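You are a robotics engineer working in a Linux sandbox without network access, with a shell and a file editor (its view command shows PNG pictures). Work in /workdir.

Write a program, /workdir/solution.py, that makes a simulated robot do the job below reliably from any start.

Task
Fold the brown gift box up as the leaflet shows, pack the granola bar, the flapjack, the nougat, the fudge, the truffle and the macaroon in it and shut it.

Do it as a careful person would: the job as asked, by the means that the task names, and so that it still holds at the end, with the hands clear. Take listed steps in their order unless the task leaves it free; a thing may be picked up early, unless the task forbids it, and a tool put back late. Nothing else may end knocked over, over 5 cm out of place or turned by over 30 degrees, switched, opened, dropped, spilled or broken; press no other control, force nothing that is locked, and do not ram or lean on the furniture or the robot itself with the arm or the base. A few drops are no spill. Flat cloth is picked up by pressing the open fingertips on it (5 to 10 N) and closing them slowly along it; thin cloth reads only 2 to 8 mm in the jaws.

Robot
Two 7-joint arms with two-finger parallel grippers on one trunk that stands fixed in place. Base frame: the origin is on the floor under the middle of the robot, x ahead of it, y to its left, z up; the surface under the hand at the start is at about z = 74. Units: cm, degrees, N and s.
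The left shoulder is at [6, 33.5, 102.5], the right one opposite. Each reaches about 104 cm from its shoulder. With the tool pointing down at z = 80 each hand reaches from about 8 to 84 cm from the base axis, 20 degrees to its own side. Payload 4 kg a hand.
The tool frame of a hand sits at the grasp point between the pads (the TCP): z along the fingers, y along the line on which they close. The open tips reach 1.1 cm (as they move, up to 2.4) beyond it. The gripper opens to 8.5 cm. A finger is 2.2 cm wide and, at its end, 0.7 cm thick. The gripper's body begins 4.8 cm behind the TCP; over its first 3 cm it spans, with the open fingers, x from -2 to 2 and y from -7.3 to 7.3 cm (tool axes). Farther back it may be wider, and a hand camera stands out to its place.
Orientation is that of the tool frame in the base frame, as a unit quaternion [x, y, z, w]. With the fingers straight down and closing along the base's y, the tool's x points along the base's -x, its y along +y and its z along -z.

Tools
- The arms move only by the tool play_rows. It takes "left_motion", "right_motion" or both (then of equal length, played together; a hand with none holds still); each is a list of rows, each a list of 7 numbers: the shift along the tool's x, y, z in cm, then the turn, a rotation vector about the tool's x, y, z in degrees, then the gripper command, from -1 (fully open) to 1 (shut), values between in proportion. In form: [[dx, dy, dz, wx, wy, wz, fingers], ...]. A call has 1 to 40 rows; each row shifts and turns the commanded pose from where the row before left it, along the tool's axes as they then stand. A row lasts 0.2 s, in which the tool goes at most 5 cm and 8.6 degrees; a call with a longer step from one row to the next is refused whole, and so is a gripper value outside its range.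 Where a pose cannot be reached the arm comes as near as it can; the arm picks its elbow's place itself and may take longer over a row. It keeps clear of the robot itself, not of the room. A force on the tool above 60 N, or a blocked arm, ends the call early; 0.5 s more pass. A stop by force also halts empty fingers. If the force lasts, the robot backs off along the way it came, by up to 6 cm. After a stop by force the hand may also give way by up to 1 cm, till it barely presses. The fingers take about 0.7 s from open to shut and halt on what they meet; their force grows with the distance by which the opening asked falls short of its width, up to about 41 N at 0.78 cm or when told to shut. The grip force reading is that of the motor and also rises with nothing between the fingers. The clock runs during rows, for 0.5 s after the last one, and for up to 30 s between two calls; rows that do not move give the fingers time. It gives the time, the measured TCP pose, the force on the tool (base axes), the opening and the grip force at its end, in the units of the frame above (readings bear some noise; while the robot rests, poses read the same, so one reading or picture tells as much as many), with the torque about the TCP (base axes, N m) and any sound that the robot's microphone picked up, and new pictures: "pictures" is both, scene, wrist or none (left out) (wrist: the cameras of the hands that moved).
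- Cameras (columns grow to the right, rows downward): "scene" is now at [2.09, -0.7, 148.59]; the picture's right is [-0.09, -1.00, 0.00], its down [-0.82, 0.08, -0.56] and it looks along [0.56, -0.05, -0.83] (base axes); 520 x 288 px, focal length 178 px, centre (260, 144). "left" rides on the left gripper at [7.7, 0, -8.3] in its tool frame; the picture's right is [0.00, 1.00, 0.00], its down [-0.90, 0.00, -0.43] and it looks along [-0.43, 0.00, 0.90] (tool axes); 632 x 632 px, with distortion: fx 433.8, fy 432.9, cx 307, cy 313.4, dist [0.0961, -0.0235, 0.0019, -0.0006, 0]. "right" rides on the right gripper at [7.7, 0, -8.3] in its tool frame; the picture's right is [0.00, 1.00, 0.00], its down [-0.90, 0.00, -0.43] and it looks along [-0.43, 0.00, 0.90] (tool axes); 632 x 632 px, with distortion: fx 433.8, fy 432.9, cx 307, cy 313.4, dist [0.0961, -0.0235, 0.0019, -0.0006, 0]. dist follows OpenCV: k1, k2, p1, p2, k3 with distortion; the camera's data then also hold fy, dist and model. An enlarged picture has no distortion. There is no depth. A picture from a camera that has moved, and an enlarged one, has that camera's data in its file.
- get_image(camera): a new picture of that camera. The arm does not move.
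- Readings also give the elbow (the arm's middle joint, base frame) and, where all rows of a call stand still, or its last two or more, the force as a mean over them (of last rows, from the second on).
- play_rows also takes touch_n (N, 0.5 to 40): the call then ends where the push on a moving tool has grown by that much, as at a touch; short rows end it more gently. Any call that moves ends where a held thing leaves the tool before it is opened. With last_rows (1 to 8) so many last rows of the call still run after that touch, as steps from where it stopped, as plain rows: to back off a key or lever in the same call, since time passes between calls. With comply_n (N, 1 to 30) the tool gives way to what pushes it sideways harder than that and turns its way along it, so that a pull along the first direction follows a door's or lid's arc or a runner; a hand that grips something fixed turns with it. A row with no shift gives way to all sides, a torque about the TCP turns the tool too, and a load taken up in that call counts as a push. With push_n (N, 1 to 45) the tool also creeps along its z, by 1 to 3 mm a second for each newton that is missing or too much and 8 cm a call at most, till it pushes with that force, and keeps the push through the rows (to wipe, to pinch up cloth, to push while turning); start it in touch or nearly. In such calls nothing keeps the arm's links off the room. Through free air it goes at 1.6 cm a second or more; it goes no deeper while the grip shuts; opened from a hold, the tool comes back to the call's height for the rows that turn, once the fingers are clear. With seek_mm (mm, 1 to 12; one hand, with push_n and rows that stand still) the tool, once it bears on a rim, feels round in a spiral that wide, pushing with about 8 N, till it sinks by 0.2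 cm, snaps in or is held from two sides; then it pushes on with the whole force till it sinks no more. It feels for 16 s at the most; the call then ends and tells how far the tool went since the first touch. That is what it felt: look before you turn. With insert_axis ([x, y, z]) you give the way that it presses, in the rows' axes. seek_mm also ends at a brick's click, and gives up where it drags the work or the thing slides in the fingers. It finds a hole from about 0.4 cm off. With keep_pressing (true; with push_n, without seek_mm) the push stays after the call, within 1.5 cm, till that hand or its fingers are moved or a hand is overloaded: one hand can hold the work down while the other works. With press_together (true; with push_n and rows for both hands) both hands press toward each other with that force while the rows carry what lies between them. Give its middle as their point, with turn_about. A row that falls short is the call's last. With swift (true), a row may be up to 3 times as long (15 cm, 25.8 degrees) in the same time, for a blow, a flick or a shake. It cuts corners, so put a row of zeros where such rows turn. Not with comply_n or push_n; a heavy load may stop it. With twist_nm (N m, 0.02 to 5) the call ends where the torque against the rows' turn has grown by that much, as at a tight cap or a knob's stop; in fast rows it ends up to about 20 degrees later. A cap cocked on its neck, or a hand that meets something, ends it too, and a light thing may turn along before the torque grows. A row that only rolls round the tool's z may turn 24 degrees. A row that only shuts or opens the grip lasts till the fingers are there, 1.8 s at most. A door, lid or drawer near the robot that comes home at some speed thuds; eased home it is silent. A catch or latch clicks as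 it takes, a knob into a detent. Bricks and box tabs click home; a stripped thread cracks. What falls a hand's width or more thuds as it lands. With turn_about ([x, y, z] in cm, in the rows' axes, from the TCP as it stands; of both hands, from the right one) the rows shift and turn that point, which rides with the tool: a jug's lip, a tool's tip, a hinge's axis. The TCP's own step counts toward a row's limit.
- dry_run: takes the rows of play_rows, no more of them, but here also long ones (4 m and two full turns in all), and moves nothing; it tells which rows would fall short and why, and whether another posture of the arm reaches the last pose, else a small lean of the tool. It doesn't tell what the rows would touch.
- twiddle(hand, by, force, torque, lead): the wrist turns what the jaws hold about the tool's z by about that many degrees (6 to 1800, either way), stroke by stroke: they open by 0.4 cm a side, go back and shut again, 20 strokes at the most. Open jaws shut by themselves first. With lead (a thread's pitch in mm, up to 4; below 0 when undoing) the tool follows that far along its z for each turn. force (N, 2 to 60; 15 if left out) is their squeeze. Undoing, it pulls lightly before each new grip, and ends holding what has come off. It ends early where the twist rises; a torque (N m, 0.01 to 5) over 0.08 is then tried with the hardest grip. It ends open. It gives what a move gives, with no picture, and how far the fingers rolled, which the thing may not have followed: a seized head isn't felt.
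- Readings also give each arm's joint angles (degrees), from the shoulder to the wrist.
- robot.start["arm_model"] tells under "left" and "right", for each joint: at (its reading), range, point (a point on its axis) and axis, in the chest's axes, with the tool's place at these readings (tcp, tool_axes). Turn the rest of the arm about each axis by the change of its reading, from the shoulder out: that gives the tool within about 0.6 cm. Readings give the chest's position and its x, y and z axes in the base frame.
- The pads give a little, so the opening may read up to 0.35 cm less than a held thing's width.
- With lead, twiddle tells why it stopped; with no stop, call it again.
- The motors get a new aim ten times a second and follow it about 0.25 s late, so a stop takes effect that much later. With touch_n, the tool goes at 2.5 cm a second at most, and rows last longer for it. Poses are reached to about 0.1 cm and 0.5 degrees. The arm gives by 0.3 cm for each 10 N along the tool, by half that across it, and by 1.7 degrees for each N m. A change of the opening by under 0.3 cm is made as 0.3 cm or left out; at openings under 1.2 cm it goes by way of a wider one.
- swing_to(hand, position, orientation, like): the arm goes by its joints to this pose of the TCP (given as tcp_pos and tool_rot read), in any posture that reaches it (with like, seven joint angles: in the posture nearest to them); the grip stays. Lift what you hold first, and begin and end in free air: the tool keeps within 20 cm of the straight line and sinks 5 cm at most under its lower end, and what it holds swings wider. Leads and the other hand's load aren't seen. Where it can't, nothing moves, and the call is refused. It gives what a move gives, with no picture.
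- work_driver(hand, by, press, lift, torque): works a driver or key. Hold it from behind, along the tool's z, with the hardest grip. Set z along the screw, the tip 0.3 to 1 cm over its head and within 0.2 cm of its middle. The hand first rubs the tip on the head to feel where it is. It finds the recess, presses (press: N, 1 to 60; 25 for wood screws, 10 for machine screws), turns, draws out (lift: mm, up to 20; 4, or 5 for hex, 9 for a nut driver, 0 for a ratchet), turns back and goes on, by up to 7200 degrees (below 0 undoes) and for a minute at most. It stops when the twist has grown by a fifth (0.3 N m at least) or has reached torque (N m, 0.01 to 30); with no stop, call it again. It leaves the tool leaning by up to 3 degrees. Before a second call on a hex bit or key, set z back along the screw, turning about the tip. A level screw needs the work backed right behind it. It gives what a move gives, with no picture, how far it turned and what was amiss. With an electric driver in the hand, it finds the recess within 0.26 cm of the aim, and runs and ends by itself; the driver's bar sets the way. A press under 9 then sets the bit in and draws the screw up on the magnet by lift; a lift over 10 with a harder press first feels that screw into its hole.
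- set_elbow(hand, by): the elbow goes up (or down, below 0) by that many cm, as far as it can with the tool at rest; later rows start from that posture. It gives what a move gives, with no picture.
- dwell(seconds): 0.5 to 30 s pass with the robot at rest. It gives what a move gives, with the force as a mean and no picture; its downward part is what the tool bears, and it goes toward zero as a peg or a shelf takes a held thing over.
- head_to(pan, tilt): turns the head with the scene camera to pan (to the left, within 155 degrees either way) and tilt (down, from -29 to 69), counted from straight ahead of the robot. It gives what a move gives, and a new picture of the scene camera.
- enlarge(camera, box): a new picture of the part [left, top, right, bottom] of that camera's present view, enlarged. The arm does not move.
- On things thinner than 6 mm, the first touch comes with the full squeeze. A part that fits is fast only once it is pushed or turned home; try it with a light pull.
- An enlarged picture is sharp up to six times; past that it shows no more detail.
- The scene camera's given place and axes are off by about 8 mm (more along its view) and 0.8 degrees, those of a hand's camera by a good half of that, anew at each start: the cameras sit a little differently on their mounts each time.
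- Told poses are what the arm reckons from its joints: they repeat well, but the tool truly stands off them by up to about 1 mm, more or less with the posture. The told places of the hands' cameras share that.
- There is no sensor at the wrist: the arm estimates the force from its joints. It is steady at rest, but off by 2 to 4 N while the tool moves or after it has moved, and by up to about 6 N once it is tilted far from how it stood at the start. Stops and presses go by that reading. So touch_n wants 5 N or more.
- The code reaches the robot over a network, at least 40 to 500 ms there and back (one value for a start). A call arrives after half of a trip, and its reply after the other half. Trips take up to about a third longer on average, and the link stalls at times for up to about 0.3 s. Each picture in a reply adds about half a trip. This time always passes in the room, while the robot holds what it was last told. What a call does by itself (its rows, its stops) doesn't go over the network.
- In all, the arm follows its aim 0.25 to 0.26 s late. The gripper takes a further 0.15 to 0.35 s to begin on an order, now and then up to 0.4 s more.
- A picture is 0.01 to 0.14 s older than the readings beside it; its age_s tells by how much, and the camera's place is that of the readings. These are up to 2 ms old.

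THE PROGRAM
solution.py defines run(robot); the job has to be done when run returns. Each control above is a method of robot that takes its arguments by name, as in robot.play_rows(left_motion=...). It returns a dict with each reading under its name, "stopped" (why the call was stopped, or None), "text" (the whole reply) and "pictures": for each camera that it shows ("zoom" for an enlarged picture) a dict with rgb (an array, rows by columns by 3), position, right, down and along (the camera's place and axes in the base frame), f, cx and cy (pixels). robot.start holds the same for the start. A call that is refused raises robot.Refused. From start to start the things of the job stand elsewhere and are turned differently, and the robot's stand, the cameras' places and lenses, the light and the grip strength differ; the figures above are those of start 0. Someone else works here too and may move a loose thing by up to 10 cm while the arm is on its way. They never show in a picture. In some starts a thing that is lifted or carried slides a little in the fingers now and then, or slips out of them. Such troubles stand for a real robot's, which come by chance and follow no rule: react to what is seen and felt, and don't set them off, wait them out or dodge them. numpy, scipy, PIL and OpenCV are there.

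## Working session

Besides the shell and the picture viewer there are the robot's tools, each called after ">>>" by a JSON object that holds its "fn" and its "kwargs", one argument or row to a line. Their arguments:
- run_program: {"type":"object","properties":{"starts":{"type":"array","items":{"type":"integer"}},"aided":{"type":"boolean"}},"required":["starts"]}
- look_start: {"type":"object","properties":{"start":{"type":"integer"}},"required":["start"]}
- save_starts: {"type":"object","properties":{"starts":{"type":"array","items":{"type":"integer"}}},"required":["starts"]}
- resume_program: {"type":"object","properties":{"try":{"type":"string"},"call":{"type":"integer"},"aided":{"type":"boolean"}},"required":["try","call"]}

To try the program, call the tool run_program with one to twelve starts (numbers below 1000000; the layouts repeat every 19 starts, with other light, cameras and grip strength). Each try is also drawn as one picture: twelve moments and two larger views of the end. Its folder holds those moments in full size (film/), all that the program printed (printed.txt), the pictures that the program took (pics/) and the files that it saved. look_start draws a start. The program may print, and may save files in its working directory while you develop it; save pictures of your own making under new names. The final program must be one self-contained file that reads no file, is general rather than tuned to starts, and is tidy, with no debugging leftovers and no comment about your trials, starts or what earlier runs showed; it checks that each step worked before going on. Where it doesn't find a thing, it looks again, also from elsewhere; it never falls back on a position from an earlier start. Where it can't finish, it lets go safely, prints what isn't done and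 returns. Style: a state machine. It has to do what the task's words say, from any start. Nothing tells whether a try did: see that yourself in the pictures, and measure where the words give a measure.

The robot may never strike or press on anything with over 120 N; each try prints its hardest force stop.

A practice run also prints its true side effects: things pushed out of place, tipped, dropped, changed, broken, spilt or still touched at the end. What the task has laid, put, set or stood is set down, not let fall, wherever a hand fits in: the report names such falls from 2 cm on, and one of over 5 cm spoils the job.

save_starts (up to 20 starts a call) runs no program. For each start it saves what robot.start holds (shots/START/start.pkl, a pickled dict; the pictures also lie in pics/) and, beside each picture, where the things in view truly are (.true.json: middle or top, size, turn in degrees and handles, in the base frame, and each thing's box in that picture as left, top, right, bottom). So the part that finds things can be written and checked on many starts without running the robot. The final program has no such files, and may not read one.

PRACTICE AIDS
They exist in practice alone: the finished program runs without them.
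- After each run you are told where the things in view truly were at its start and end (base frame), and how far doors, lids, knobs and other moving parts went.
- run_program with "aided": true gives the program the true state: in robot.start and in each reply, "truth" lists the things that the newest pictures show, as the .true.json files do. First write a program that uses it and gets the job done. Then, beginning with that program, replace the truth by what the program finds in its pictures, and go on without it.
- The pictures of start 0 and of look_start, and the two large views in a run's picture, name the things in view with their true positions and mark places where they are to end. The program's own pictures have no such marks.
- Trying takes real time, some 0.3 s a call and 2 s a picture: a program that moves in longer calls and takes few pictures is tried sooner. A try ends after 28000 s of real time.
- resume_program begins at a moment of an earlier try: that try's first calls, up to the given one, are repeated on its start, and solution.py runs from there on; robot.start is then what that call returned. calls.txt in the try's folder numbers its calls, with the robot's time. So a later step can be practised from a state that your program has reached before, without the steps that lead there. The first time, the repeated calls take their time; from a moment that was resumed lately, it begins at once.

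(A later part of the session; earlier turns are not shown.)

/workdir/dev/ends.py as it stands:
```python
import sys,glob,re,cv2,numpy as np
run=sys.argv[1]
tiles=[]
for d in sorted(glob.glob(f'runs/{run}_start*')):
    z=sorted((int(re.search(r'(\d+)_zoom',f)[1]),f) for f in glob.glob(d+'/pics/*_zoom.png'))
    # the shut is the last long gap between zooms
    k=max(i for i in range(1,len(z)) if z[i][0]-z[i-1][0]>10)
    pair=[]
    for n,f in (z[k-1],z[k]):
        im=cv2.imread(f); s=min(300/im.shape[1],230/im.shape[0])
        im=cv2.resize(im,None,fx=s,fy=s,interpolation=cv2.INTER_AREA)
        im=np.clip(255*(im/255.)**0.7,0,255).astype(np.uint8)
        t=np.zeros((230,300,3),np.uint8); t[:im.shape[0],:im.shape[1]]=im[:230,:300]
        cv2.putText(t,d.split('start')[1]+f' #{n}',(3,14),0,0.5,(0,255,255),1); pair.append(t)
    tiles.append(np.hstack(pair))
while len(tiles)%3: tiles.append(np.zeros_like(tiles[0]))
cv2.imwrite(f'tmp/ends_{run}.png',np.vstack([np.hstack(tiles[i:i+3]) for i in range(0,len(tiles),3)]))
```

>>> {"fn": "run_program", "kwargs": {
  "starts": [113,131,132,133,134,135,136,137,138,139,140]
}}

```text
start 113: the program ran to its end; ended at 758 s after 408 calls; force stops 0; side effects: none; picture: runs/072_start113/film.png
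truly, at the start (base frame, cm): brown gift box middle [46.6, -14.1, 74.1], turned -10.0 degrees; granola bar middle [68.0, 22.2, 74.8], turned 65.0 degrees; brown gift box inside top [46.6, -13.9, 74.3], turned -10.0 degrees; flapjack middle [70.9, 12.0, 74.9], turned 75.0 degrees; nougat middle [70.2, -4.1, 75.0], turned -85.0 degrees; fudge middle [66.7, -18.7, 75.0], turned -163.0 degrees; truffle middle [76.1, -25.3, 75.1], turned -136.0 degrees; macaroon middle [65.6, -10.9, 75.1], turned 126.0 degrees; brown gift box front wall middle [44.7, -24.5, 74.1], turned to -0.0 degrees (shut 90.0, open 0.0); brown gift box wall top middle [44.2, -27.2, 74.1], turned to -0.0 degrees (shut 90.0, open 0.0); brown gift box inner wall middle [43.8, -29.9, 74.1], turned to 0.0 degrees (shut 90.0, open 0.0); brown gift box lid flap middle [52.0, 15.6, 74.1], turned to 0.0 degrees (shut 90.0, open 0.0); brown gift box right front ear middle [55.6, -26.6, 74.1], turned to -0.0 degrees (shut 90.0, open 0.0); brown gift box lid middle [50.3, 6.2, 74.1], turned to 0.0 degrees (shut 90.0, open 0.0); brown gift box left front ear middle [33.8, -22.7, 74.1], turned to -0.0 degrees (shut 90.0, open 0.0); brown gift box right side middle [57.5, -16.1, 74.1], turned to 0.0 degrees (shut 90.0, open 0.0)
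truly, at the end (base frame, cm): brown gift box middle [44.6, -7.5, 74.1], turned -4.0 degrees; granola bar middle [41.3, -7.5, 75.1], turned 87.0 degrees; brown gift box inside top [44.6, -7.3, 74.3], turned -4.0 degrees; flapjack middle [48.0, -3.5, 75.2], turned -3.0 degrees; nougat middle [48.0, -7.9, 75.3], turned -94.0 degrees; brown gift box wall top middle [44.0, -15.3, 79.0], turned to 82.4 degrees (shut 90.0, open 0.0); brown gift box front wall middle [44.0, -15.6, 76.6], turned to 89.4 degrees (shut 90.0, open 0.0); brown gift box inner wall middle [44.0, -14.9, 76.7], turned to 96.6 degrees (shut 90.0, open 0.0); brown gift box right front ear middle [49.8, -15.7, 76.6], turned to 89.6 degrees (shut 90.0, open 0.0); brown gift box lid flap middle [44.1, -14.5, 76.7], turned to 88.1 degrees (shut 90.0, open 0.0); brown gift box lid middle [44.6, -6.9, 78.8], turned to 92.0 degrees (shut 90.0, open 0.0); brown gift box right lid wing middle [52.7, -7.8, 76.9], turned to 93.6 degrees (shut 90.0, open 0.0); brown gift box right side middle [53.2, -8.1, 76.6], turned to 89.3 degrees (shut 90.0, open 0.0); brown gift box left lid wing middle [36.5, -6.6, 76.9], turned to 93.6 degrees (shut 90.0, open 0.0); brown gift box left side middle [35.9, -6.9, 76.6], turned to 89.4 degrees (shut 90.0, open 0.0); brown gift box right back ear middle [51.1, -0.1, 76.6], turned to 89.5 degrees (shut 90.0, open 0.0)
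truly, parts that move: brown gift box front wall turns from 90 (shut) to 0 (open) degrees: -0 at the start, -0 to 91.4 on the way, 89.4 at the end; brown gift box wall top turns from 90 (shut) to 0 (open) degrees: -0 at the start, -0 to 82.6 on the way, 82.4 at the end; brown gift box inner wall turns from 90 (shut) to 0 (open) degrees: 0 at the start, 0 to 120.5 on the way, 96.6 at the end; brown gift box lid flap turns from 90 (shut) to 0 (open) degrees: 0 at the start, 0 to 117.4 on the way, 88.1 at the end; brown gift box right front ear turns from 90 (shut) to 0 (open) degrees: -0 at the start, -28.2 to 151.4 on the way, 89.6 at the end; brown gift box lid turns from 90 (shut) to 0 (open) degrees: 0 at the start, -1.6 to 92 on the way, 92 at the end; brown gift box left front ear turns from 90 (shut) to 0 (open) degrees: -0 at the start, -49.8 to 151 on the way, 89.6 at the end; brown gift box right side turns from 90 (shut) to 0 (open) degrees: 0 at the start, 0 to 146.8 on the way, 89.3 at the end
The box is folded, packed and shut.

start 131: the program ran to its end; ended at 858 s after 425 calls; force stops 0; side effects: none; picture: runs/072_start131/film.png
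truly, at the start (base frame, cm): brown gift box middle [60.1, 1.0, 74.1], turned -17.0 degrees; granola bar middle [80.0, -17.1, 74.8], turned -2.0 degrees; brown gift box inside top [60.1, 1.1, 74.3], turned -17.0 degrees; flapjack middle [79.6, -1.5, 74.9], turned 173.0 degrees; nougat middle [71.1, -25.1, 75.0], turned -90.0 degrees; fudge middle [78.9, -10.0, 75.0], turned -110.0 degrees; truffle middle [60.3, -26.7, 75.1], turned 48.0 degrees; macaroon middle [69.4, -31.8, 75.1], turned 90.0 degrees; brown gift box left side middle [49.4, 4.1, 74.1], turned to 0.0 degrees (shut 90.0, open 0.0); brown gift box left back ear middle [52.5, 14.2, 74.1], turned to 0.0 degrees (shut 90.0, open 0.0); brown gift box left front ear middle [46.4, -6.2, 74.1], turned to -0.0 degrees (shut 90.0, open 0.0); brown gift box left lid wing middle [56.4, 23.9, 74.1], turned to 0.0 degrees (shut 90.0, open 0.0); brown gift box back wall middle [63.1, 11.1, 74.1], turned to -0.0 degrees (shut 90.0, open 0.0); brown gift box inner wall middle [55.5, -14.4, 74.1], turned to 0.0 degrees (shut 90.0, open 0.0); brown gift box lid middle [65.9, 20.8, 74.1], turned to 0.0 degrees (shut 90.0, open 0.0); brown gift box wall top middle [56.3, -11.8, 74.1], turned to -0.0 degrees (shut 90.0, open 0.0)
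truly, at the end (base frame, cm): brown gift box middle [52.3, -2.6, 74.1], turned -5.0 degrees; granola bar middle [48.8, -2.8, 75.1], turned 85.0 degrees; brown gift box inside top [52.3, -2.5, 74.3], turned -5.0 degrees; flapjack middle [53.0, 2.5, 75.2], turned 175.0 degrees; nougat middle [55.8, -3.3, 75.3], turned -95.0 degrees; fudge middle [48.5, 2.1, 75.3], turned 175.0 degrees; truffle middle [48.8, -6.7, 75.4], turned 132.0 degrees; macaroon middle [54.8, -7.3, 75.4], turned 146.0 degrees; brown gift box wall top middle [51.6, -10.5, 79.0], turned to 81.2 degrees (shut 90.0, open 0.0); brown gift box front wall middle [51.5, -10.8, 76.6], turned to 89.5 degrees (shut 90.0, open 0.0); brown gift box inner wall middle [51.6, -10.1, 76.7], turned to 97.8 degrees (shut 90.0, open 0.0); brown gift box lid flap middle [51.6, -9.7, 76.7], turned to 87.0 degrees (shut 90.0, open 0.0); brown gift box right front ear middle [57.3, -11.0, 76.6], turned to 89.6 degrees (shut 90.0, open 0.0); brown gift box lid middle [52.3, -2.0, 78.8], turned to 92.9 degrees (shut 90.0, open 0.0); brown gift box left lid wing middle [44.2, -1.5, 76.9], turned to 92.2 degrees (shut 90.0, open 0.0); brown gift box left side middle [43.6, -1.9, 76.6], turned to 89.3 degrees (shut 90.0, open 0.0)
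truly, parts that move: brown gift box left side turns from 90 (shut) to 0 (open) degrees: 0 at the start, 0 to 152 on the way, 89.3 at the end; brown gift box left back ear turns from 90 (shut) to 0 (open) degrees: 0 at the start, -49.3 to 153.2 on the way, 89.5 at the end; brown gift box left front ear turns from 90 (shut) to 0 (open) degrees: -0 at the start, -49.3 to 153.1 on the way, 89.6 at the end; brown gift box left lid wing turns from 90 (shut) to 0 (open) degrees: 0 at the start, 0 to 156.2 on the way, 92.2 at the end; brown gift box back wall turns from 90 (shut) to 0 (open) degrees: -0 at the start, -0 to 90.5 on the way, 88.3 at the end; brown gift box inner wall turns from 90 (shut) to 0 (open) degrees: 0 at the start, 0 to 112.8 on the way, 97.8 at the end; brown gift box lid turns from 90 (shut) to 0 (open) degrees: 0 at the start, -2.5 to 92.9 on the way, 92.9 at the end; brown gift box wall top turns from 90 (shut) to 0 (open) degrees: -0 at the start, -0 to 81.3 on the way, 81.2 at the end
The box is folded, packed and shut.

start 132: the program ran to its end; ended at 791 s after 415 calls; force stops 0; side effects: none; picture: runs/072_start132/film.png
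truly, at the start (base frame, cm): brown gift box middle [46.6, -14.1, 74.1], turned -10.0 degrees; granola bar middle [68.0, 22.2, 74.8], turned 65.0 degrees; brown gift box inside top [46.6, -13.9, 74.3], turned -10.0 degrees; flapjack middle [70.9, 12.0, 74.9], turned 75.0 degrees; nougat middle [70.2, -4.1, 75.0], turned -85.0 degrees; fudge middle [66.7, -18.7, 75.0], turned -163.0 degrees; truffle middle [76.1, -25.3, 75.1], turned -136.0 degrees; macaroon middle [65.6, -10.9, 75.1], turned 126.0 degrees; brown gift box front wall middle [44.7, -24.5, 74.1], turned to -0.0 degrees (shut 90.0, open 0.0); brown gift box wall top middle [44.2, -27.2, 74.1], turned to -0.0 degrees (shut 90.0, open 0.0); brown gift box inner wall middle [43.8, -29.9, 74.1], turned to 0.0 degrees (shut 90.0, open 0.0); brown gift box lid flap middle [52.0, 15.6, 74.1], turned to 0.0 degrees (shut 90.0, open 0.0); brown gift box right front ear middle [55.6, -26.6, 74.1], turned to -0.0 degrees (shut 90.0, open 0.0); brown gift box lid middle [50.3, 6.2, 74.1], turned to 0.0 degrees (shut 90.0, open 0.0); brown gift box right side middle [57.5, -16.1, 74.1], turned to 0.0 degrees (shut 90.0, open 0.0); brown gift box right lid wing middle [60.2, 4.7, 74.1], turned to 0.0 degrees (shut 90.0, open 0.0)
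truly, at the end (base frame, cm): brown gift box middle [44.4, -6.4, 74.1], turned -2.0 degrees; granola bar middle [41.0, -6.3, 75.1], turned 88.0 degrees; brown gift box inside top [44.4, -6.2, 74.3], turned -2.0 degrees; flapjack middle [47.5, -2.1, 75.2], turned -2.0 degrees; nougat middle [47.9, -6.6, 75.3], turned -92.0 degrees; brown gift box wall top middle [44.1, -14.2, 79.0], turned to 80.0 degrees (shut 90.0, open 0.0); brown gift box front wall middle [44.1, -14.6, 76.6], turned to 89.5 degrees (shut 90.0, open 0.0); brown gift box inner wall middle [44.1, -13.8, 76.7], turned to 99.0 degrees (shut 90.0, open 0.0); brown gift box right front ear middle [49.9, -14.4, 76.6], turned to 89.6 degrees (shut 90.0, open 0.0); brown gift box lid flap middle [44.1, -13.4, 76.8], turned to 86.7 degrees (shut 90.0, open 0.0); brown gift box lid middle [44.4, -5.7, 78.8], turned to 93.1 degrees (shut 90.0, open 0.0); brown gift box right side middle [53.1, -6.7, 76.6], turned to 89.3 degrees (shut 90.0, open 0.0); brown gift box left lid wing middle [36.3, -5.7, 77.0], turned to 93.0 degrees (shut 90.0, open 0.0); brown gift box left side middle [35.7, -6.1, 76.6], turned to 89.3 degrees (shut 90.0, open 0.0); brown gift box right back ear middle [50.6, 1.2, 76.6], turned to 89.4 degrees (shut 90.0, open 0.0); brown gift box back wall middle [44.7, 1.9, 76.6], turned to 87.8 degrees (shut 90.0, open 0.0)
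truly, parts that move: brown gift box front wall turns from 90 (shut) to 0 (open) degrees: -0 at the start, -0 to 91.6 on the way, 89.5 at the end; brown gift box wall top turns from 90 (shut) to 0 (open) degrees: -0 at the start, -0 to 80.4 on the way, 80 at the end; brown gift box inner wall turns from 90 (shut) to 0 (open) degrees: 0 at the start, 0 to 122.3 on the way, 99 at the end; brown gift box lid flap turns from 90 (shut) to 0 (open) degrees: 0 at the start, 0 to 114.5 on the way, 86.7 at the end; brown gift box right front ear turns from 90 (shut) to 0 (open) degrees: -0 at the start, -27.9 to 151.7 on the way, 89.6 at the end; brown gift box lid turns from 90 (shut) to 0 (open) degrees: 0 at the start, -0.8 to 93.1 on the way, 93.1 at the end; brown gift box right side turns from 90 (shut) to 0 (open) degrees: 0 at the start, 0 to 146.7 on the way, 89.3 at the end; brown gift box right lid wing turns from 90 (shut) to 0 (open) degrees: 0 at the start, 0 to 156.3 on the way, 92 at the end
granola bar: it has been moved
The box is folded, packed and shut.

start 133: the program ran to its end; ended at 784 s after 406 calls; force stops 0; side effects: none; picture: runs/072_start133/film.png
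truly, at the start (base frame, cm): brown gift box middle [45.6, -4.4, 74.1], turned 13.0 degrees; granola bar middle [62.2, 20.0, 74.8], turned -64.0 degrees; brown gift box inside top [45.5, -4.2, 74.3], turned 13.0 degrees; flapjack middle [66.6, 5.4, 74.9], turned 64.0 degrees; nougat middle [67.0, -13.9, 75.0], turned -178.0 degrees; fudge middle [70.9, -20.9, 75.0], turned -83.0 degrees; truffle middle [69.5, -6.0, 75.1], turned 135.0 degrees; macaroon middle [63.3, -19.9, 75.1], turned -180.0 degrees; brown gift box inner wall middle [49.2, -20.0, 74.1], turned to 0.0 degrees (shut 90.0, open 0.0); brown gift box wall top middle [48.6, -17.4, 74.1], turned to -0.0 degrees (shut 90.0, open 0.0); brown gift box front wall middle [48.0, -14.7, 74.1], turned to -0.0 degrees (shut 90.0, open 0.0); brown gift box right lid wing middle [50.7, 18.3, 74.1], turned to 0.0 degrees (shut 90.0, open 0.0); brown gift box left front ear middle [37.2, -17.3, 74.1], turned to -0.0 degrees (shut 90.0, open 0.0); brown gift box right front ear middle [58.8, -12.4, 74.1], turned to -0.0 degrees (shut 90.0, open 0.0); brown gift box lid middle [41.0, 15.7, 74.1], turned to 0.0 degrees (shut 90.0, open 0.0); brown gift box right back ear middle [54.0, 8.3, 74.1], turned to 0.0 degrees (shut 90.0, open 0.0)
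truly, at the end (base frame, cm): brown gift box middle [44.6, -10.1, 74.1], turned 2.0 degrees; granola bar middle [41.2, -10.4, 75.1], turned -88.0 degrees; brown gift box inside top [44.6, -10.0, 74.3], turned 2.0 degrees; flapjack middle [47.4, -5.9, 75.2], turned 2.0 degrees; nougat middle [47.8, -10.1, 75.3], turned 92.0 degrees; brown gift box wall top middle [44.8, -18.0, 79.0], turned to 81.7 degrees (shut 90.0, open 0.0); brown gift box front wall middle [44.8, -18.3, 76.6], turned to 89.5 degrees (shut 90.0, open 0.0); brown gift box inner wall middle [44.8, -17.6, 76.7], turned to 97.4 degrees (shut 90.0, open 0.0); brown gift box lid flap middle [44.8, -17.2, 76.8], turned to 86.3 degrees (shut 90.0, open 0.0); brown gift box right front ear middle [50.6, -17.8, 76.6], turned to 89.6 degrees (shut 90.0, open 0.0); brown gift box lid middle [44.6, -9.4, 78.8], turned to 93.4 degrees (shut 90.0, open 0.0); brown gift box left lid wing middle [36.5, -9.9, 77.0], turned to 92.9 degrees (shut 90.0, open 0.0); brown gift box right lid wing middle [52.7, -9.5, 77.0], turned to 91.7 degrees (shut 90.0, open 0.0); brown gift box left side middle [35.9, -10.4, 76.6], turned to 89.4 degrees (shut 90.0, open 0.0); brown gift box right side middle [53.3, -9.9, 76.6], turned to 89.4 degrees (shut 90.0, open 0.0); brown gift box back wall middle [44.4, -1.9, 76.6], turned to 87.4 degrees (shut 90.0, open 0.0)
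truly, parts that move: brown gift box inner wall turns from 90 (shut) to 0 (open) degrees: 0 at the start, 0 to 120.6 on the way, 97.4 at the end; brown gift box wall top turns from 90 (shut) to 0 (open) degrees: -0 at the start, -0 to 82.1 on the way, 81.7 at the end; brown gift box front wall turns from 90 (shut) to 0 (open) degrees: -0 at the start, -0 to 91.4 on the way, 89.5 at the end; brown gift box right lid wing turns from 90 (shut) to 0 (open) degrees: 0 at the start, 0 to 155.9 on the way, 91.7 at the end; brown gift box left front ear turns from 90 (shut) to 0 (open) degrees: -0 at the start, -56.3 to 155.3 on the way, 89.6 at the end; brown gift box right front ear turns from 90 (shut) to 0 (open) degrees: -0 at the start, -27.9 to 149.9 on the way, 89.6 at the end; brown gift box lid turns from 90 (shut) to 0 (open) degrees: 0 at the start, -1.3 to 93.4 on the way, 93.4 at the end; brown gift box right back ear turns from 90 (shut) to 0 (open) degrees: 0 at the start, -27.9 to 150.1 on the way, 89.4 at the end
The box is folded, packed and shut.

start 134: the program ran to its end; ended at 909 s after 421 calls; force stops 0; side effects: none; picture: runs/072_start134/film.png
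truly, at the start (base frame, cm): brown gift box middle [38.4, 9.8, 74.1], turned -11.0 degrees; granola bar middle [65.6, 0.0, 74.8], turned 79.0 degrees; brown gift box inside top [38.5, 10.0, 74.3], turned -11.0 degrees; flapjack middle [62.7, 7.0, 74.9], turned 118.0 degrees; nougat middle [51.4, -21.5, 75.0], turned 146.0 degrees; fudge middle [63.6, 13.9, 75.0], turned 74.0 degrees; truffle middle [66.8, -17.5, 75.1], turned 87.0 degrees; macaroon middle [57.3, -1.0, 75.1], turned 61.0 degrees; brown gift box right back ear middle [51.3, 18.0, 74.1], turned to 0.0 degrees (shut 90.0, open 0.0); brown gift box right lid wing middle [52.3, 28.5, 74.1], turned to 0.0 degrees (shut 90.0, open 0.0); brown gift box back wall middle [40.4, 20.2, 74.1], turned to -0.0 degrees (shut 90.0, open 0.0); brown gift box right side middle [49.3, 7.7, 74.1], turned to 0.0 degrees (shut 90.0, open 0.0); brown gift box lid middle [42.3, 30.1, 74.1], turned to 0.0 degrees (shut 90.0, open 0.0); brown gift box lid flap middle [44.2, 39.5, 74.1], turned to 0.0 degrees (shut 90.0, open 0.0); brown gift box left back ear middle [29.6, 22.2, 74.1], turned to 0.0 degrees (shut 90.0, open 0.0); brown gift box right front ear middle [47.2, -2.8, 74.1], turned to -0.0 degrees (shut 90.0, open 0.0)
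truly, at the end (base frame, cm): brown gift box middle [43.8, -0.2, 74.1], turned 1.0 degrees; granola bar middle [40.4, -0.3, 75.1], turned 91.0 degrees; brown gift box inside top [43.8, 0.0, 74.3], turned 1.0 degrees; flapjack middle [46.6, 4.1, 75.2], turned -179.0 degrees; nougat middle [47.4, -0.4, 75.3], turned 91.0 degrees; fudge middle [40.8, 4.2, 75.3], turned 1.0 degrees; truffle middle [40.9, -4.5, 75.4], turned 178.0 degrees; macaroon middle [46.8, -4.4, 75.4], turned 93.0 degrees; brown gift box wall top middle [43.9, -8.0, 79.0], turned to 80.2 degrees (shut 90.0, open 0.0); brown gift box front wall middle [44.0, -8.4, 76.6], turned to 89.5 degrees (shut 90.0, open 0.0); brown gift box inner wall middle [43.9, -7.7, 76.7], turned to 98.8 degrees (shut 90.0, open 0.0); brown gift box lid flap middle [43.9, -7.2, 76.9], turned to 87.6 degrees (shut 90.0, open 0.0); brown gift box lid middle [43.8, 0.5, 78.9], turned to 92.3 degrees (shut 90.0, open 0.0); brown gift box back wall middle [43.7, 8.1, 76.6], turned to 88.2 degrees (shut 90.0, open 0.0); brown gift box right back ear middle [49.7, 7.8, 76.6], turned to 89.4 degrees (shut 90.0, open 0.0); brown gift box left back ear middle [37.7, 7.6, 76.6], turned to 89.4 degrees (shut 90.0, open 0.0)
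truly, parts that move: brown gift box right back ear turns from 90 (shut) to 0 (open) degrees: 0 at the start, -27.9 to 149.1 on the way, 89.4 at the end; brown gift box right lid wing turns from 90 (shut) to 0 (open) degrees: 0 at the start, 0 to 157.1 on the way, 92.8 at the end; brown gift box back wall turns from 90 (shut) to 0 (open) degrees: -0 at the start, -0 to 90.5 on the way, 88.2 at the end; brown gift box right side turns from 90 (shut) to 0 (open) degrees: 0 at the start, 0 to 146.7 on the way, 89.2 at the end; brown gift box lid turns from 90 (shut) to 0 (open) degrees: 0 at the start, -0.8 to 92.3 on the way, 92.3 at the end; brown gift box lid flap turns from 90 (shut) to 0 (open) degrees: 0 at the start, 0 to 116.1 on the way, 87.6 at the end; brown gift box left back ear turns from 90 (shut) to 0 (open) degrees: 0 at the start, -53.3 to 152.2 on the way, 89.4 at the end; brown gift box right front ear turns from 90 (shut) to 0 (open) degrees: -0 at the start, -27.9 to 149.4 on the way, 89.6 at the end
The box is folded, packed and shut.

start 135: the program ran to its end; ended at 771 s after 431 calls; force stops 0; side effects: none; picture: runs/072_start135/film.png
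truly, at the start (base frame, cm): brown gift box middle [35.4, -0.5, 74.1], turned 10.0 degrees; granola bar middle [57.8, 30.8, 74.8], turned 80.0 degrees; brown gift box inside top [35.4, -0.3, 74.3], turned 10.0 degrees; flapjack middle [59.4, 8.2, 74.9], turned 75.0 degrees; nougat middle [67.3, 10.6, 75.0], turned -22.0 degrees; fudge middle [53.7, 15.1, 75.0], turned -148.0 degrees; truffle middle [60.4, -20.3, 75.1], turned 72.0 degrees; macaroon middle [62.7, -7.5, 75.1], turned 87.0 degrees; brown gift box right lid wing middle [41.7, 21.9, 74.1], turned to 0.0 degrees (shut 90.0, open 0.0); brown gift box right back ear middle [44.5, 11.8, 74.1], turned to 0.0 degrees (shut 90.0, open 0.0); brown gift box right front ear middle [48.2, -9.1, 74.1], turned to -0.0 degrees (shut 90.0, open 0.0); brown gift box front wall middle [37.3, -10.9, 74.1], turned to -0.0 degrees (shut 90.0, open 0.0); brown gift box wall top middle [37.8, -13.6, 74.1], turned to -0.0 degrees (shut 90.0, open 0.0); brown gift box inner wall middle [38.3, -16.3, 74.1], turned to 0.0 degrees (shut 90.0, open 0.0); brown gift box lid middle [31.8, 19.8, 74.1], turned to -0.0 degrees (shut 90.0, open 0.0); brown gift box right side middle [46.3, 1.4, 74.1], turned to 0.0 degrees (shut 90.0, open 0.0)
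truly, at the end (base frame, cm): brown gift box middle [38.2, -13.9, 74.1], turned -1.0 degrees; granola bar middle [34.9, -13.9, 75.1], turned 89.0 degrees; brown gift box inside top [38.2, -13.7, 74.3], turned -1.0 degrees; flapjack middle [41.2, -9.8, 75.2], turned 0.0 degrees; nougat middle [41.8, -14.2, 75.3], turned -90.0 degrees; fudge middle [35.4, -9.4, 75.3], turned 180.0 degrees; brown gift box wall top middle [38.1, -21.8, 79.0], turned to 83.1 degrees (shut 90.0, open 0.0); brown gift box right front ear middle [43.9, -21.8, 76.6], turned to 89.6 degrees (shut 90.0, open 0.0); brown gift box front wall middle [38.1, -22.1, 76.6], turned to 89.4 degrees (shut 90.0, open 0.0); brown gift box inner wall middle [38.1, -21.4, 76.7], turned to 96.0 degrees (shut 90.0, open 0.0); brown gift box lid flap middle [38.1, -21.0, 76.7], turned to 87.0 degrees (shut 90.0, open 0.0); brown gift box lid middle [38.2, -13.3, 78.8], turned to 92.9 degrees (shut 90.0, open 0.0); brown gift box right lid wing middle [46.3, -13.6, 77.0], turned to 92.6 degrees (shut 90.0, open 0.0); brown gift box right side middle [46.9, -14.0, 76.6], turned to 89.3 degrees (shut 90.0, open 0.0); brown gift box left lid wing middle [30.1, -13.4, 77.0], turned to 92.7 degrees (shut 90.0, open 0.0); brown gift box left side middle [29.5, -13.8, 76.6], turned to 89.3 degrees (shut 90.0, open 0.0)
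truly, parts that move: brown gift box right lid wing turns from 90 (shut) to 0 (open) degrees: 0 at the start, 0 to 157.3 on the way, 92.6 at the end; brown gift box right back ear turns from 90 (shut) to 0 (open) degrees: 0 at the start, -28.3 to 150.3 on the way, 89.4 at the end; brown gift box right front ear turns from 90 (shut) to 0 (open) degrees: -0 at the start, -28.4 to 151.8 on the way, 89.6 at the end; brown gift box front wall turns from 90 (shut) to 0 (open) degrees: -0 at the start, -0 to 91.5 on the way, 89.4 at the end; brown gift box wall top turns from 90 (shut) to 0 (open) degrees: -0 at the start, -0 to 83.2 on the way, 83.1 at the end; brown gift box inner wall turns from 90 (shut) to 0 (open) degrees: 0 at the start, 0 to 121.9 on the way, 96 at the end; brown gift box lid turns from 90 (shut) to 0 (open) degrees: -0 at the start, -2.3 to 92.9 on the way, 92.9 at the end; brown gift box right side turns from 90 (shut) to 0 (open) degrees: 0 at the start, 0 to 146.9 on the way, 89.3 at the end
The box is folded, packed and shut.

start 136: the program ran to its end; ended at 730 s after 406 calls; force stops 0; side effects: none; picture: runs/072_start136/film.png
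truly, at the start (base frame, cm): brown gift box middle [40.7, 1.6, 74.1], turned 12.0 degrees; granola bar middle [67.7, 3.7, 74.8], turned -18.0 degrees; brown gift box inside top [40.6, 1.7, 74.3], turned 12.0 degrees; flapjack middle [60.5, -1.9, 74.9], turned 47.0 degrees; nougat middle [55.9, 21.2, 75.0], turned 107.0 degrees; fudge middle [59.7, 11.0, 75.0], turned -165.0 degrees; truffle middle [61.1, -9.6, 75.1], turned -59.0 degrees; macaroon middle [64.2, -16.8, 75.1], turned 28.0 degrees; brown gift box inner wall middle [44.1, -14.1, 74.1], turned to 0.0 degrees (shut 90.0, open 0.0); brown gift box wall top middle [43.5, -11.5, 74.1], turned to -0.0 degrees (shut 90.0, open 0.0); brown gift box front wall middle [42.9, -8.8, 74.1], turned to -0.0 degrees (shut 90.0, open 0.0); brown gift box right front ear middle [53.8, -6.6, 74.1], turned to -0.0 degrees (shut 90.0, open 0.0); brown gift box left front ear middle [32.2, -11.3, 74.1], turned to -0.0 degrees (shut 90.0, open 0.0); brown gift box right lid wing middle [46.0, 24.2, 74.1], turned to 0.0 degrees (shut 90.0, open 0.0); brown gift box right back ear middle [49.2, 14.2, 74.1], turned to 0.0 degrees (shut 90.0, open 0.0); brown gift box lid middle [36.2, 21.7, 74.1], turned to 0.0 degrees (shut 90.0, open 0.0)
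truly, at the end (base frame, cm): brown gift box middle [39.7, -7.9, 74.1], turned 0.0 degrees; granola bar middle [36.0, -8.0, 75.1], turned -90.0 degrees; brown gift box inside top [39.7, -7.7, 74.3], turned 0.0 degrees; flapjack middle [42.6, -3.8, 75.2], turned 0.0 degrees; nougat middle [43.3, -8.1, 75.3], turned 90.0 degrees; fudge middle [36.7, -3.4, 75.3], turned 90.0 degrees; brown gift box wall top middle [39.7, -15.7, 79.0], turned to 82.7 degrees (shut 90.0, open 0.0); brown gift box right front ear middle [45.4, -15.8, 76.6], turned to 89.6 degrees (shut 90.0, open 0.0); brown gift box front wall middle [39.7, -16.1, 76.6], turned to 89.4 degrees (shut 90.0, open 0.0); brown gift box inner wall middle [39.7, -15.4, 76.7], turned to 96.4 degrees (shut 90.0, open 0.0); brown gift box lid flap middle [39.7, -14.9, 76.8], turned to 86.4 degrees (shut 90.0, open 0.0); brown gift box lid middle [39.7, -7.2, 78.8], turned to 93.3 degrees (shut 90.0, open 0.0); brown gift box right lid wing middle [47.8, -7.5, 77.0], turned to 93.5 degrees (shut 90.0, open 0.0); brown gift box right side middle [48.4, -7.9, 76.6], turned to 89.3 degrees (shut 90.0, open 0.0); brown gift box left lid wing middle [31.6, -7.4, 77.0], turned to 93.0 degrees (shut 90.0, open 0.0); brown gift box left side middle [31.0, -7.9, 76.6], turned to 89.3 degrees (shut 90.0, open 0.0)
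truly, parts that move: brown gift box inner wall turns from 90 (shut) to 0 (open) degrees: 0 at the start, 0 to 123 on the way, 96.4 at the end; brown gift box wall top turns from 90 (shut) to 0 (open) degrees: -0 at the start, -0 to 82.8 on the way, 82.7 at the end; brown gift box front wall turns from 90 (shut) to 0 (open) degrees: -0 at the start, -0 to 91.1 on the way, 89.4 at the end; brown gift box right front ear turns from 90 (shut) to 0 (open) degrees: -0 at the start, -29.1 to 151.1 on the way, 89.6 at the end; brown gift box left front ear turns from 90 (shut) to 0 (open) degrees: -0 at the start, -57.7 to 155.9 on the way, 89.6 at the end; brown gift box right lid wing turns from 90 (shut) to 0 (open) degrees: 0 at the start, 0 to 159.1 on the way, 93.5 at the end; brown gift box right back ear turns from 90 (shut) to 0 (open) degrees: 0 at the start, -29 to 148.6 on the way, 89.5 at the end; brown gift box lid turns from 90 (shut) to 0 (open) degrees: 0 at the start, -0.7 to 93.3 on the way, 93.3 at the end
The box is folded, packed and shut.

start 137: the program ran to its end; ended at 814 s after 433 calls; force stops 0; side effects: none; picture: runs/072_start137/film.png
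truly, at the start (base frame, cm): brown gift box middle [47.1, -8.3, 74.1], turned 157.0 degrees; granola bar middle [58.8, 11.8, 74.8], turned -86.0 degrees; brown gift box inside top [47.1, -8.4, 74.3], turned 157.0 degrees; flapjack middle [73.7, 13.1, 74.9], turned -173.0 degrees; nougat middle [75.3, 19.7, 75.0], turned -87.0 degrees; fudge middle [77.3, -14.9, 75.0], turned 88.0 degrees; truffle middle [69.5, -22.2, 75.1], turned 122.0 degrees; macaroon middle [74.5, -6.3, 75.1], turned -172.0 degrees; brown gift box inner wall middle [53.4, 6.4, 74.1], turned to -0.0 degrees (shut 90.0, open 0.0); brown gift box left lid wing middle [48.2, -31.5, 74.1], turned to 0.0 degrees (shut 90.0, open 0.0); brown gift box wall top middle [52.4, 4.0, 74.1], turned to -0.0 degrees (shut 90.0, open 0.0); brown gift box lid middle [39.0, -27.3, 74.1], turned to -0.0 degrees (shut 90.0, open 0.0); brown gift box left back ear middle [53.2, -22.3, 74.1], turned to 0.0 degrees (shut 90.0, open 0.0); brown gift box back wall middle [43.0, -18.0, 74.1], turned to -0.0 degrees (shut 90.0, open 0.0); brown gift box right front ear middle [41.2, 5.9, 74.1], turned to -0.0 degrees (shut 90.0, open 0.0); brown gift box front wall middle [51.3, 1.5, 74.1], turned to -0.0 degrees (shut 90.0, open 0.0)
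truly, at the end (base frame, cm): brown gift box middle [47.0, 4.0, 74.1], turned -180.0 degrees; granola bar middle [43.5, 4.2, 75.1], turned -90.0 degrees; brown gift box inside top [47.0, 3.9, 74.3], turned -180.0 degrees; flapjack middle [49.7, 0.0, 75.2], turned -180.0 degrees; nougat middle [50.7, 4.4, 75.3], turned -90.0 degrees; fudge middle [44.0, -0.5, 75.3], turned 180.0 degrees; truffle middle [43.9, 8.1, 75.4], turned -148.0 degrees; macaroon middle [49.8, 8.0, 75.4], turned -141.0 degrees; brown gift box wall top middle [46.9, 11.9, 79.0], turned to 80.5 degrees (shut 90.0, open 0.0); brown gift box front wall middle [46.9, 12.2, 76.6], turned to 89.5 degrees (shut 90.0, open 0.0); brown gift box inner wall middle [46.9, 11.5, 76.7], turned to 98.5 degrees (shut 90.0, open 0.0); brown gift box back wall middle [47.0, -4.2, 76.6], turned to 88.3 degrees (shut 90.0, open 0.0); brown gift box lid flap middle [47.0, 11.1, 76.6], turned to 86.8 degrees (shut 90.0, open 0.0); brown gift box right back ear middle [41.0, -3.8, 76.6], turned to 89.5 degrees (shut 90.0, open 0.0); brown gift box left back ear middle [52.9, -3.8, 76.6], turned to 89.5 degrees (shut 90.0, open 0.0); brown gift box lid middle [47.0, 3.4, 78.8], turned to 93.1 degrees (shut 90.0, open 0.0)
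truly, parts that move: brown gift box inner wall turns from 90 (shut) to 0 (open) degrees: -0 at the start, -0 to 113.7 on the way, 98.5 at the end; brown gift box left lid wing turns from 90 (shut) to 0 (open) degrees: 0 at the start, 0 to 157.7 on the way, 92.9 at the end; brown gift box wall top turns from 90 (shut) to 0 (open) degrees: -0 at the start, -0 to 80.8 on the way, 80.5 at the end; brown gift box lid turns from 90 (shut) to 0 (open) degrees: -0 at the start, -0.8 to 93.1 on the way, 93.1 at the end; brown gift box left back ear turns from 90 (shut) to 0 (open) degrees: 0 at the start, -27.9 to 148.2 on the way, 89.5 at the end; brown gift box back wall turns from 90 (shut) to 0 (open) degrees: -0 at the start, -0 to 90.5 on the way, 88.3 at the end; brown gift box right front ear turns from 90 (shut) to 0 (open) degrees: -0 at the start, -47.4 to 153 on the way, 89.6 at the end; brown gift box front wall turns from 90 (shut) to 0 (open) degrees: -0 at the start, -0 to 91.8 on the way, 89.5 at the end
nougat: it has been moved
The box is folded, packed and shut.

start 138: the program ran to its end; ended at 898 s after 477 calls; force stops 0; side effects: none; picture: runs/072_start138/film.png
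truly, at the start (base frame, cm): brown gift box middle [39.6, -11.4, 74.1], turned -20.0 degrees; granola bar middle [63.2, 28.0, 74.8], turned -150.0 degrees; brown gift box inside top [39.7, -11.3, 74.3], turned -20.0 degrees; flapjack middle [60.2, 13.6, 74.9], turned 131.0 degrees; nougat middle [68.0, 19.4, 75.0], turned -164.0 degrees; fudge middle [67.0, 2.4, 75.0], turned 140.0 degrees; truffle middle [54.7, -22.8, 75.1], turned 6.0 degrees; macaroon middle [60.7, -11.3, 75.1], turned 177.0 degrees; brown gift box lid flap middle [49.7, 17.0, 74.1], turned to 0.0 degrees (shut 90.0, open 0.0); brown gift box right front ear middle [46.4, -25.3, 74.1], turned to -0.0 degrees (shut 90.0, open 0.0); brown gift box right side middle [50.0, -15.1, 74.1], turned to 0.0 degrees (shut 90.0, open 0.0); brown gift box lid middle [46.5, 8.0, 74.1], turned to 0.0 degrees (shut 90.0, open 0.0); brown gift box left lid wing middle [37.2, 11.7, 74.1], turned to 0.0 degrees (shut 90.0, open 0.0); brown gift box front wall middle [36.1, -21.4, 74.1], turned to -0.0 degrees (shut 90.0, open 0.0); brown gift box wall top middle [35.2, -24.0, 74.1], turned to -0.0 degrees (shut 90.0, open 0.0); brown gift box inner wall middle [34.3, -26.5, 74.1], turned to 0.0 degrees (shut 90.0, open 0.0)
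truly, at the end (base frame, cm): brown gift box middle [38.7, -6.2, 74.1], turned -2.0 degrees; granola bar middle [35.1, -6.1, 75.1], turned -92.0 degrees; brown gift box inside top [38.7, -6.0, 74.3], turned -2.0 degrees; flapjack middle [41.5, -2.2, 75.2], turned -2.0 degrees; nougat middle [42.2, -6.5, 75.3], turned -92.0 degrees; fudge middle [35.8, -1.3, 75.3], turned 88.0 degrees; brown gift box wall top middle [38.4, -14.0, 79.0], turned to 81.9 degrees (shut 90.0, open 0.0); brown gift box right front ear middle [44.2, -14.2, 76.6], turned to 89.6 degrees (shut 90.0, open 0.0); brown gift box front wall middle [38.4, -14.3, 76.6], turned to 89.5 degrees (shut 90.0, open 0.0); brown gift box inner wall middle [38.4, -13.6, 76.7], turned to 97.2 degrees (shut 90.0, open 0.0); brown gift box lid flap middle [38.5, -13.2, 76.7], turned to 87.3 degrees (shut 90.0, open 0.0); brown gift box lid middle [38.7, -5.6, 78.8], turned to 92.7 degrees (shut 90.0, open 0.0); brown gift box right lid wing middle [46.8, -6.1, 76.9], turned to 92.4 degrees (shut 90.0, open 0.0); brown gift box right side middle [47.3, -6.4, 76.6], turned to 89.4 degrees (shut 90.0, open 0.0); brown gift box left lid wing middle [30.6, -5.6, 76.9], turned to 92.7 degrees (shut 90.0, open 0.0); brown gift box left side middle [30.0, -5.9, 76.6], turned to 89.4 degrees (shut 90.0, open 0.0)
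truly, parts that move: brown gift box lid flap turns from 90 (shut) to 0 (open) degrees: 0 at the start, 0 to 114.6 on the way, 87.3 at the end; brown gift box right front ear turns from 90 (shut) to 0 (open) degrees: -0 at the start, -29.8 to 148.1 on the way, 89.6 at the end; brown gift box right side turns from 90 (shut) to 0 (open) degrees: 0 at the start, 0 to 147.2 on the way, 89.4 at the end; brown gift box lid turns from 90 (shut) to 0 (open) degrees: 0 at the start, -2.9 to 92.7 on the way, 92.7 at the end; brown gift box left lid wing turns from 90 (shut) to 0 (open) degrees: 0 at the start, 0 to 157.1 on the way, 92.7 at the end; brown gift box front wall turns from 90 (shut) to 0 (open) degrees: -0 at the start, -0 to 91.2 on the way, 89.5 at the end; brown gift box wall top turns from 90 (shut) to 0 (open) degrees: -0 at the start, -0 to 82.1 on the way, 81.9 at the end; brown gift box inner wall turns from 90 (shut) to 0 (open) degrees: 0 at the start, 0 to 123.2 on the way, 97.2 at the end
nougat: it slipped out of the fingers
fudge: it slipped out of the fingers
truffle: it slipped out of the fingers
The box is folded, packed and shut.

start 139: the program ran to its end; ended at 778 s after 413 calls; force stops 0; side effects: none; picture: runs/072_start139/film.png
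truly, at the start (base frame, cm): brown gift box middle [47.1, -6.0, 74.1], turned 164.0 degrees; granola bar middle [68.5, -3.0, 74.8], turned -62.0 degrees; brown gift box inside top [47.0, -6.1, 74.3], turned 164.0 degrees; flapjack middle [62.6, 14.0, 74.9], turned 39.0 degrees; nougat middle [62.9, -19.8, 75.0], turned 129.0 degrees; fudge middle [71.3, -19.9, 75.0], turned -169.0 degrees; truffle middle [69.4, -33.7, 75.1], turned -162.0 degrees; macaroon middle [65.1, -27.1, 75.1], turned -9.0 degrees; brown gift box inner wall middle [51.4, 9.5, 74.1], turned to 0.0 degrees (shut 90.0, open 0.0); brown gift box wall top middle [50.6, 6.9, 74.1], turned to -0.0 degrees (shut 90.0, open 0.0); brown gift box left lid wing middle [51.1, -28.8, 74.1], turned to 0.0 degrees (shut 90.0, open 0.0); brown gift box front wall middle [49.9, 4.2, 74.1], turned to -0.0 degrees (shut 90.0, open 0.0); brown gift box left back ear middle [54.9, -19.1, 74.1], turned to 0.0 degrees (shut 90.0, open 0.0); brown gift box left front ear middle [60.6, 1.4, 74.1], turned to -0.0 degrees (shut 90.0, open 0.0); brown gift box lid middle [41.5, -25.8, 74.1], turned to 0.0 degrees (shut 90.0, open 0.0); brown gift box right front ear middle [39.3, 7.4, 74.1], turned to -0.0 degrees (shut 90.0, open 0.0)
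truly, at the end (base frame, cm): brown gift box middle [42.8, 5.8, 74.1], turned 180.0 degrees; granola bar middle [39.4, 5.8, 75.1], turned -91.0 degrees; brown gift box inside top [42.8, 5.6, 74.3], turned 180.0 degrees; flapjack middle [45.6, 1.5, 75.2], turned 0.0 degrees; nougat middle [46.4, 5.8, 75.3], turned 89.0 degrees; fudge middle [39.8, 1.4, 75.3], turned -90.0 degrees; truffle middle [40.0, 9.3, 75.4], turned -74.0 degrees; macaroon middle [45.7, 9.7, 75.4], turned 49.0 degrees; brown gift box wall top middle [42.9, 13.6, 79.0], turned to 80.6 degrees (shut 90.0, open 0.0); brown gift box front wall middle [42.9, 13.9, 76.6], turned to 89.5 degrees (shut 90.0, open 0.0); brown gift box inner wall middle [42.9, 13.2, 76.7], turned to 98.5 degrees (shut 90.0, open 0.0); brown gift box lid flap middle [42.9, 12.8, 77.1], turned to 88.6 degrees (shut 90.0, open 0.0); brown gift box back wall middle [42.8, -2.5, 76.6], turned to 88.4 degrees (shut 90.0, open 0.0); brown gift box left back ear middle [48.8, -2.1, 76.6], turned to 89.5 degrees (shut 90.0, open 0.0); brown gift box right back ear middle [36.8, -2.1, 76.6], turned to 89.5 degrees (shut 90.0, open 0.0); brown gift box lid middle [42.8, 5.1, 79.0], turned to 91.2 degrees (shut 90.0, open 0.0)
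truly, parts that move: brown gift box inner wall turns from 90 (shut) to 0 (open) degrees: 0 at the start, 0 to 121.3 on the way, 98.5 at the end; brown gift box wall top turns from 90 (shut) to 0 (open) degrees: -0 at the start, -0 to 80.8 on the way, 80.6 at the end; brown gift box left lid wing turns from 90 (shut) to 0 (open) degrees: 0 at the start, 0 to 157.7 on the way, 93 at the end; brown gift box front wall turns from 90 (shut) to 0 (open) degrees: -0 at the start, -0 to 91.9 on the way, 89.5 at the end; brown gift box left back ear turns from 90 (shut) to 0 (open) degrees: 0 at the start, -27.9 to 148.4 on the way, 89.5 at the end; brown gift box left front ear turns from 90 (shut) to 0 (open) degrees: -0 at the start, -27.9 to 149.5 on the way, 89.6 at the end; brown gift box lid turns from 90 (shut) to 0 (open) degrees: 0 at the start, -3.2 to 91.2 on the way, 91.2 at the end; brown gift box right front ear turns from 90 (shut) to 0 (open) degrees: -0 at the start, -49.1 to 153.2 on the way, 89.6 at the end
The box is folded, packed and shut.

start 140: the program ran to its end; ended at 788 s after 410 calls; force stops 0; side effects: gift truffle broken; picture: runs/072_start140/film.png
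truly, at the start (base frame, cm): brown gift box middle [43.5, -13.4, 74.1], turned 21.0 degrees; granola bar middle [61.6, 13.8, 74.8], turned 173.0 degrees; brown gift box inside top [43.4, -13.2, 74.3], turned 21.0 degrees; flapjack middle [70.0, 8.1, 74.9], turned -94.0 degrees; nougat middle [67.0, -21.7, 75.0], turned -147.0 degrees; fudge middle [72.2, -28.0, 75.0], turned 168.0 degrees; truffle middle [67.6, -40.1, 75.1], turned -121.0 degrees; macaroon middle [60.4, -5.7, 75.1], turned 63.0 degrees; brown gift box right lid wing middle [45.2, 9.8, 74.1], turned to 0.0 degrees (shut 90.0, open 0.0); brown gift box right back ear middle [49.9, 0.4, 74.1], turned to 0.0 degrees (shut 90.0, open 0.0); brown gift box inner wall middle [49.3, -28.3, 74.1], turned to 0.0 degrees (shut 90.0, open 0.0); brown gift box wall top middle [48.3, -25.8, 74.1], turned to -0.0 degrees (shut 90.0, open 0.0); brown gift box front wall middle [47.3, -23.2, 74.1], turned to -0.0 degrees (shut 90.0, open 0.0); brown gift box lid middle [36.0, 5.8, 74.1], turned to -0.0 degrees (shut 90.0, open 0.0); brown gift box left front ear middle [37.1, -27.4, 74.1], turned to -0.0 degrees (shut 90.0, open 0.0); brown gift box back wall middle [39.6, -3.5, 74.1], turned to -0.0 degrees (shut 90.0, open 0.0)
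truly, at the end (base frame, cm): brown gift box middle [43.8, -15.4, 74.1], turned 0.0 degrees; granola bar middle [40.4, -15.5, 75.1], turned 91.0 degrees; brown gift box inside top [43.8, -15.2, 74.3], turned 0.0 degrees; flapjack middle [46.8, -11.2, 75.2], turned -179.0 degrees; nougat middle [47.2, -15.6, 75.3], turned -89.0 degrees; brown gift box wall top middle [43.9, -23.2, 79.0], turned to 83.9 degrees (shut 90.0, open 0.0); brown gift box front wall middle [43.9, -23.6, 76.6], turned to 89.4 degrees (shut 90.0, open 0.0); brown gift box inner wall middle [43.9, -22.9, 76.7], turned to 95.2 degrees (shut 90.0, open 0.0); brown gift box lid flap middle [43.9, -22.4, 76.7], turned to 87.2 degrees (shut 90.0, open 0.0); brown gift box right front ear middle [49.6, -23.2, 76.6], turned to 89.6 degrees (shut 90.0, open 0.0); brown gift box lid middle [43.8, -14.7, 78.8], turned to 92.7 degrees (shut 90.0, open 0.0); brown gift box right lid wing middle [51.9, -15.0, 77.0], turned to 93.5 degrees (shut 90.0, open 0.0); brown gift box right side middle [52.5, -15.3, 76.6], turned to 89.3 degrees (shut 90.0, open 0.0); brown gift box left lid wing middle [35.7, -15.1, 77.0], turned to 92.5 degrees (shut 90.0, open 0.0); brown gift box left side middle [35.2, -15.4, 76.6], turned to 89.3 degrees (shut 90.0, open 0.0); brown gift box back wall middle [43.8, -7.1, 76.6], turned to 88.3 degrees (shut 90.0, open 0.0)
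truly, parts that move: brown gift box right lid wing turns from 90 (shut) to 0 (open) degrees: 0 at the start, 0 to 158.6 on the way, 93.5 at the end; brown gift box right back ear turns from 90 (shut) to 0 (open) degrees: 0 at the start, -27.9 to 151.3 on the way, 89.5 at the end; brown gift box inner wall turns from 90 (shut) to 0 (open) degrees: 0 at the start, 0 to 120.6 on the way, 95.2 at the end; brown gift box wall top turns from 90 (shut) to 0 (open) degrees: -0 at the start, -0 to 84 on the way, 83.9 at the end; brown gift box front wall turns from 90 (shut) to 0 (open) degrees: -0 at the start, -0 to 91.5 on the way, 89.4 at the end; brown gift box lid turns from 90 (shut) to 0 (open) degrees: -0 at the start, -1.3 to 92.7 on the way, 92.7 at the end; brown gift box left front ear turns from 90 (shut) to 0 (open) degrees: -0 at the start, -58.7 to 152.3 on the way, 89.6 at the end; brown gift box back wall turns from 90 (shut) to 0 (open) degrees: -0 at the start, -0 to 90.5 on the way, 88.3 at the end
The box is folded, packed and shut.
```

```bash
cd /workdir; python dev/ends.py 072
```

```text
(no output)
```

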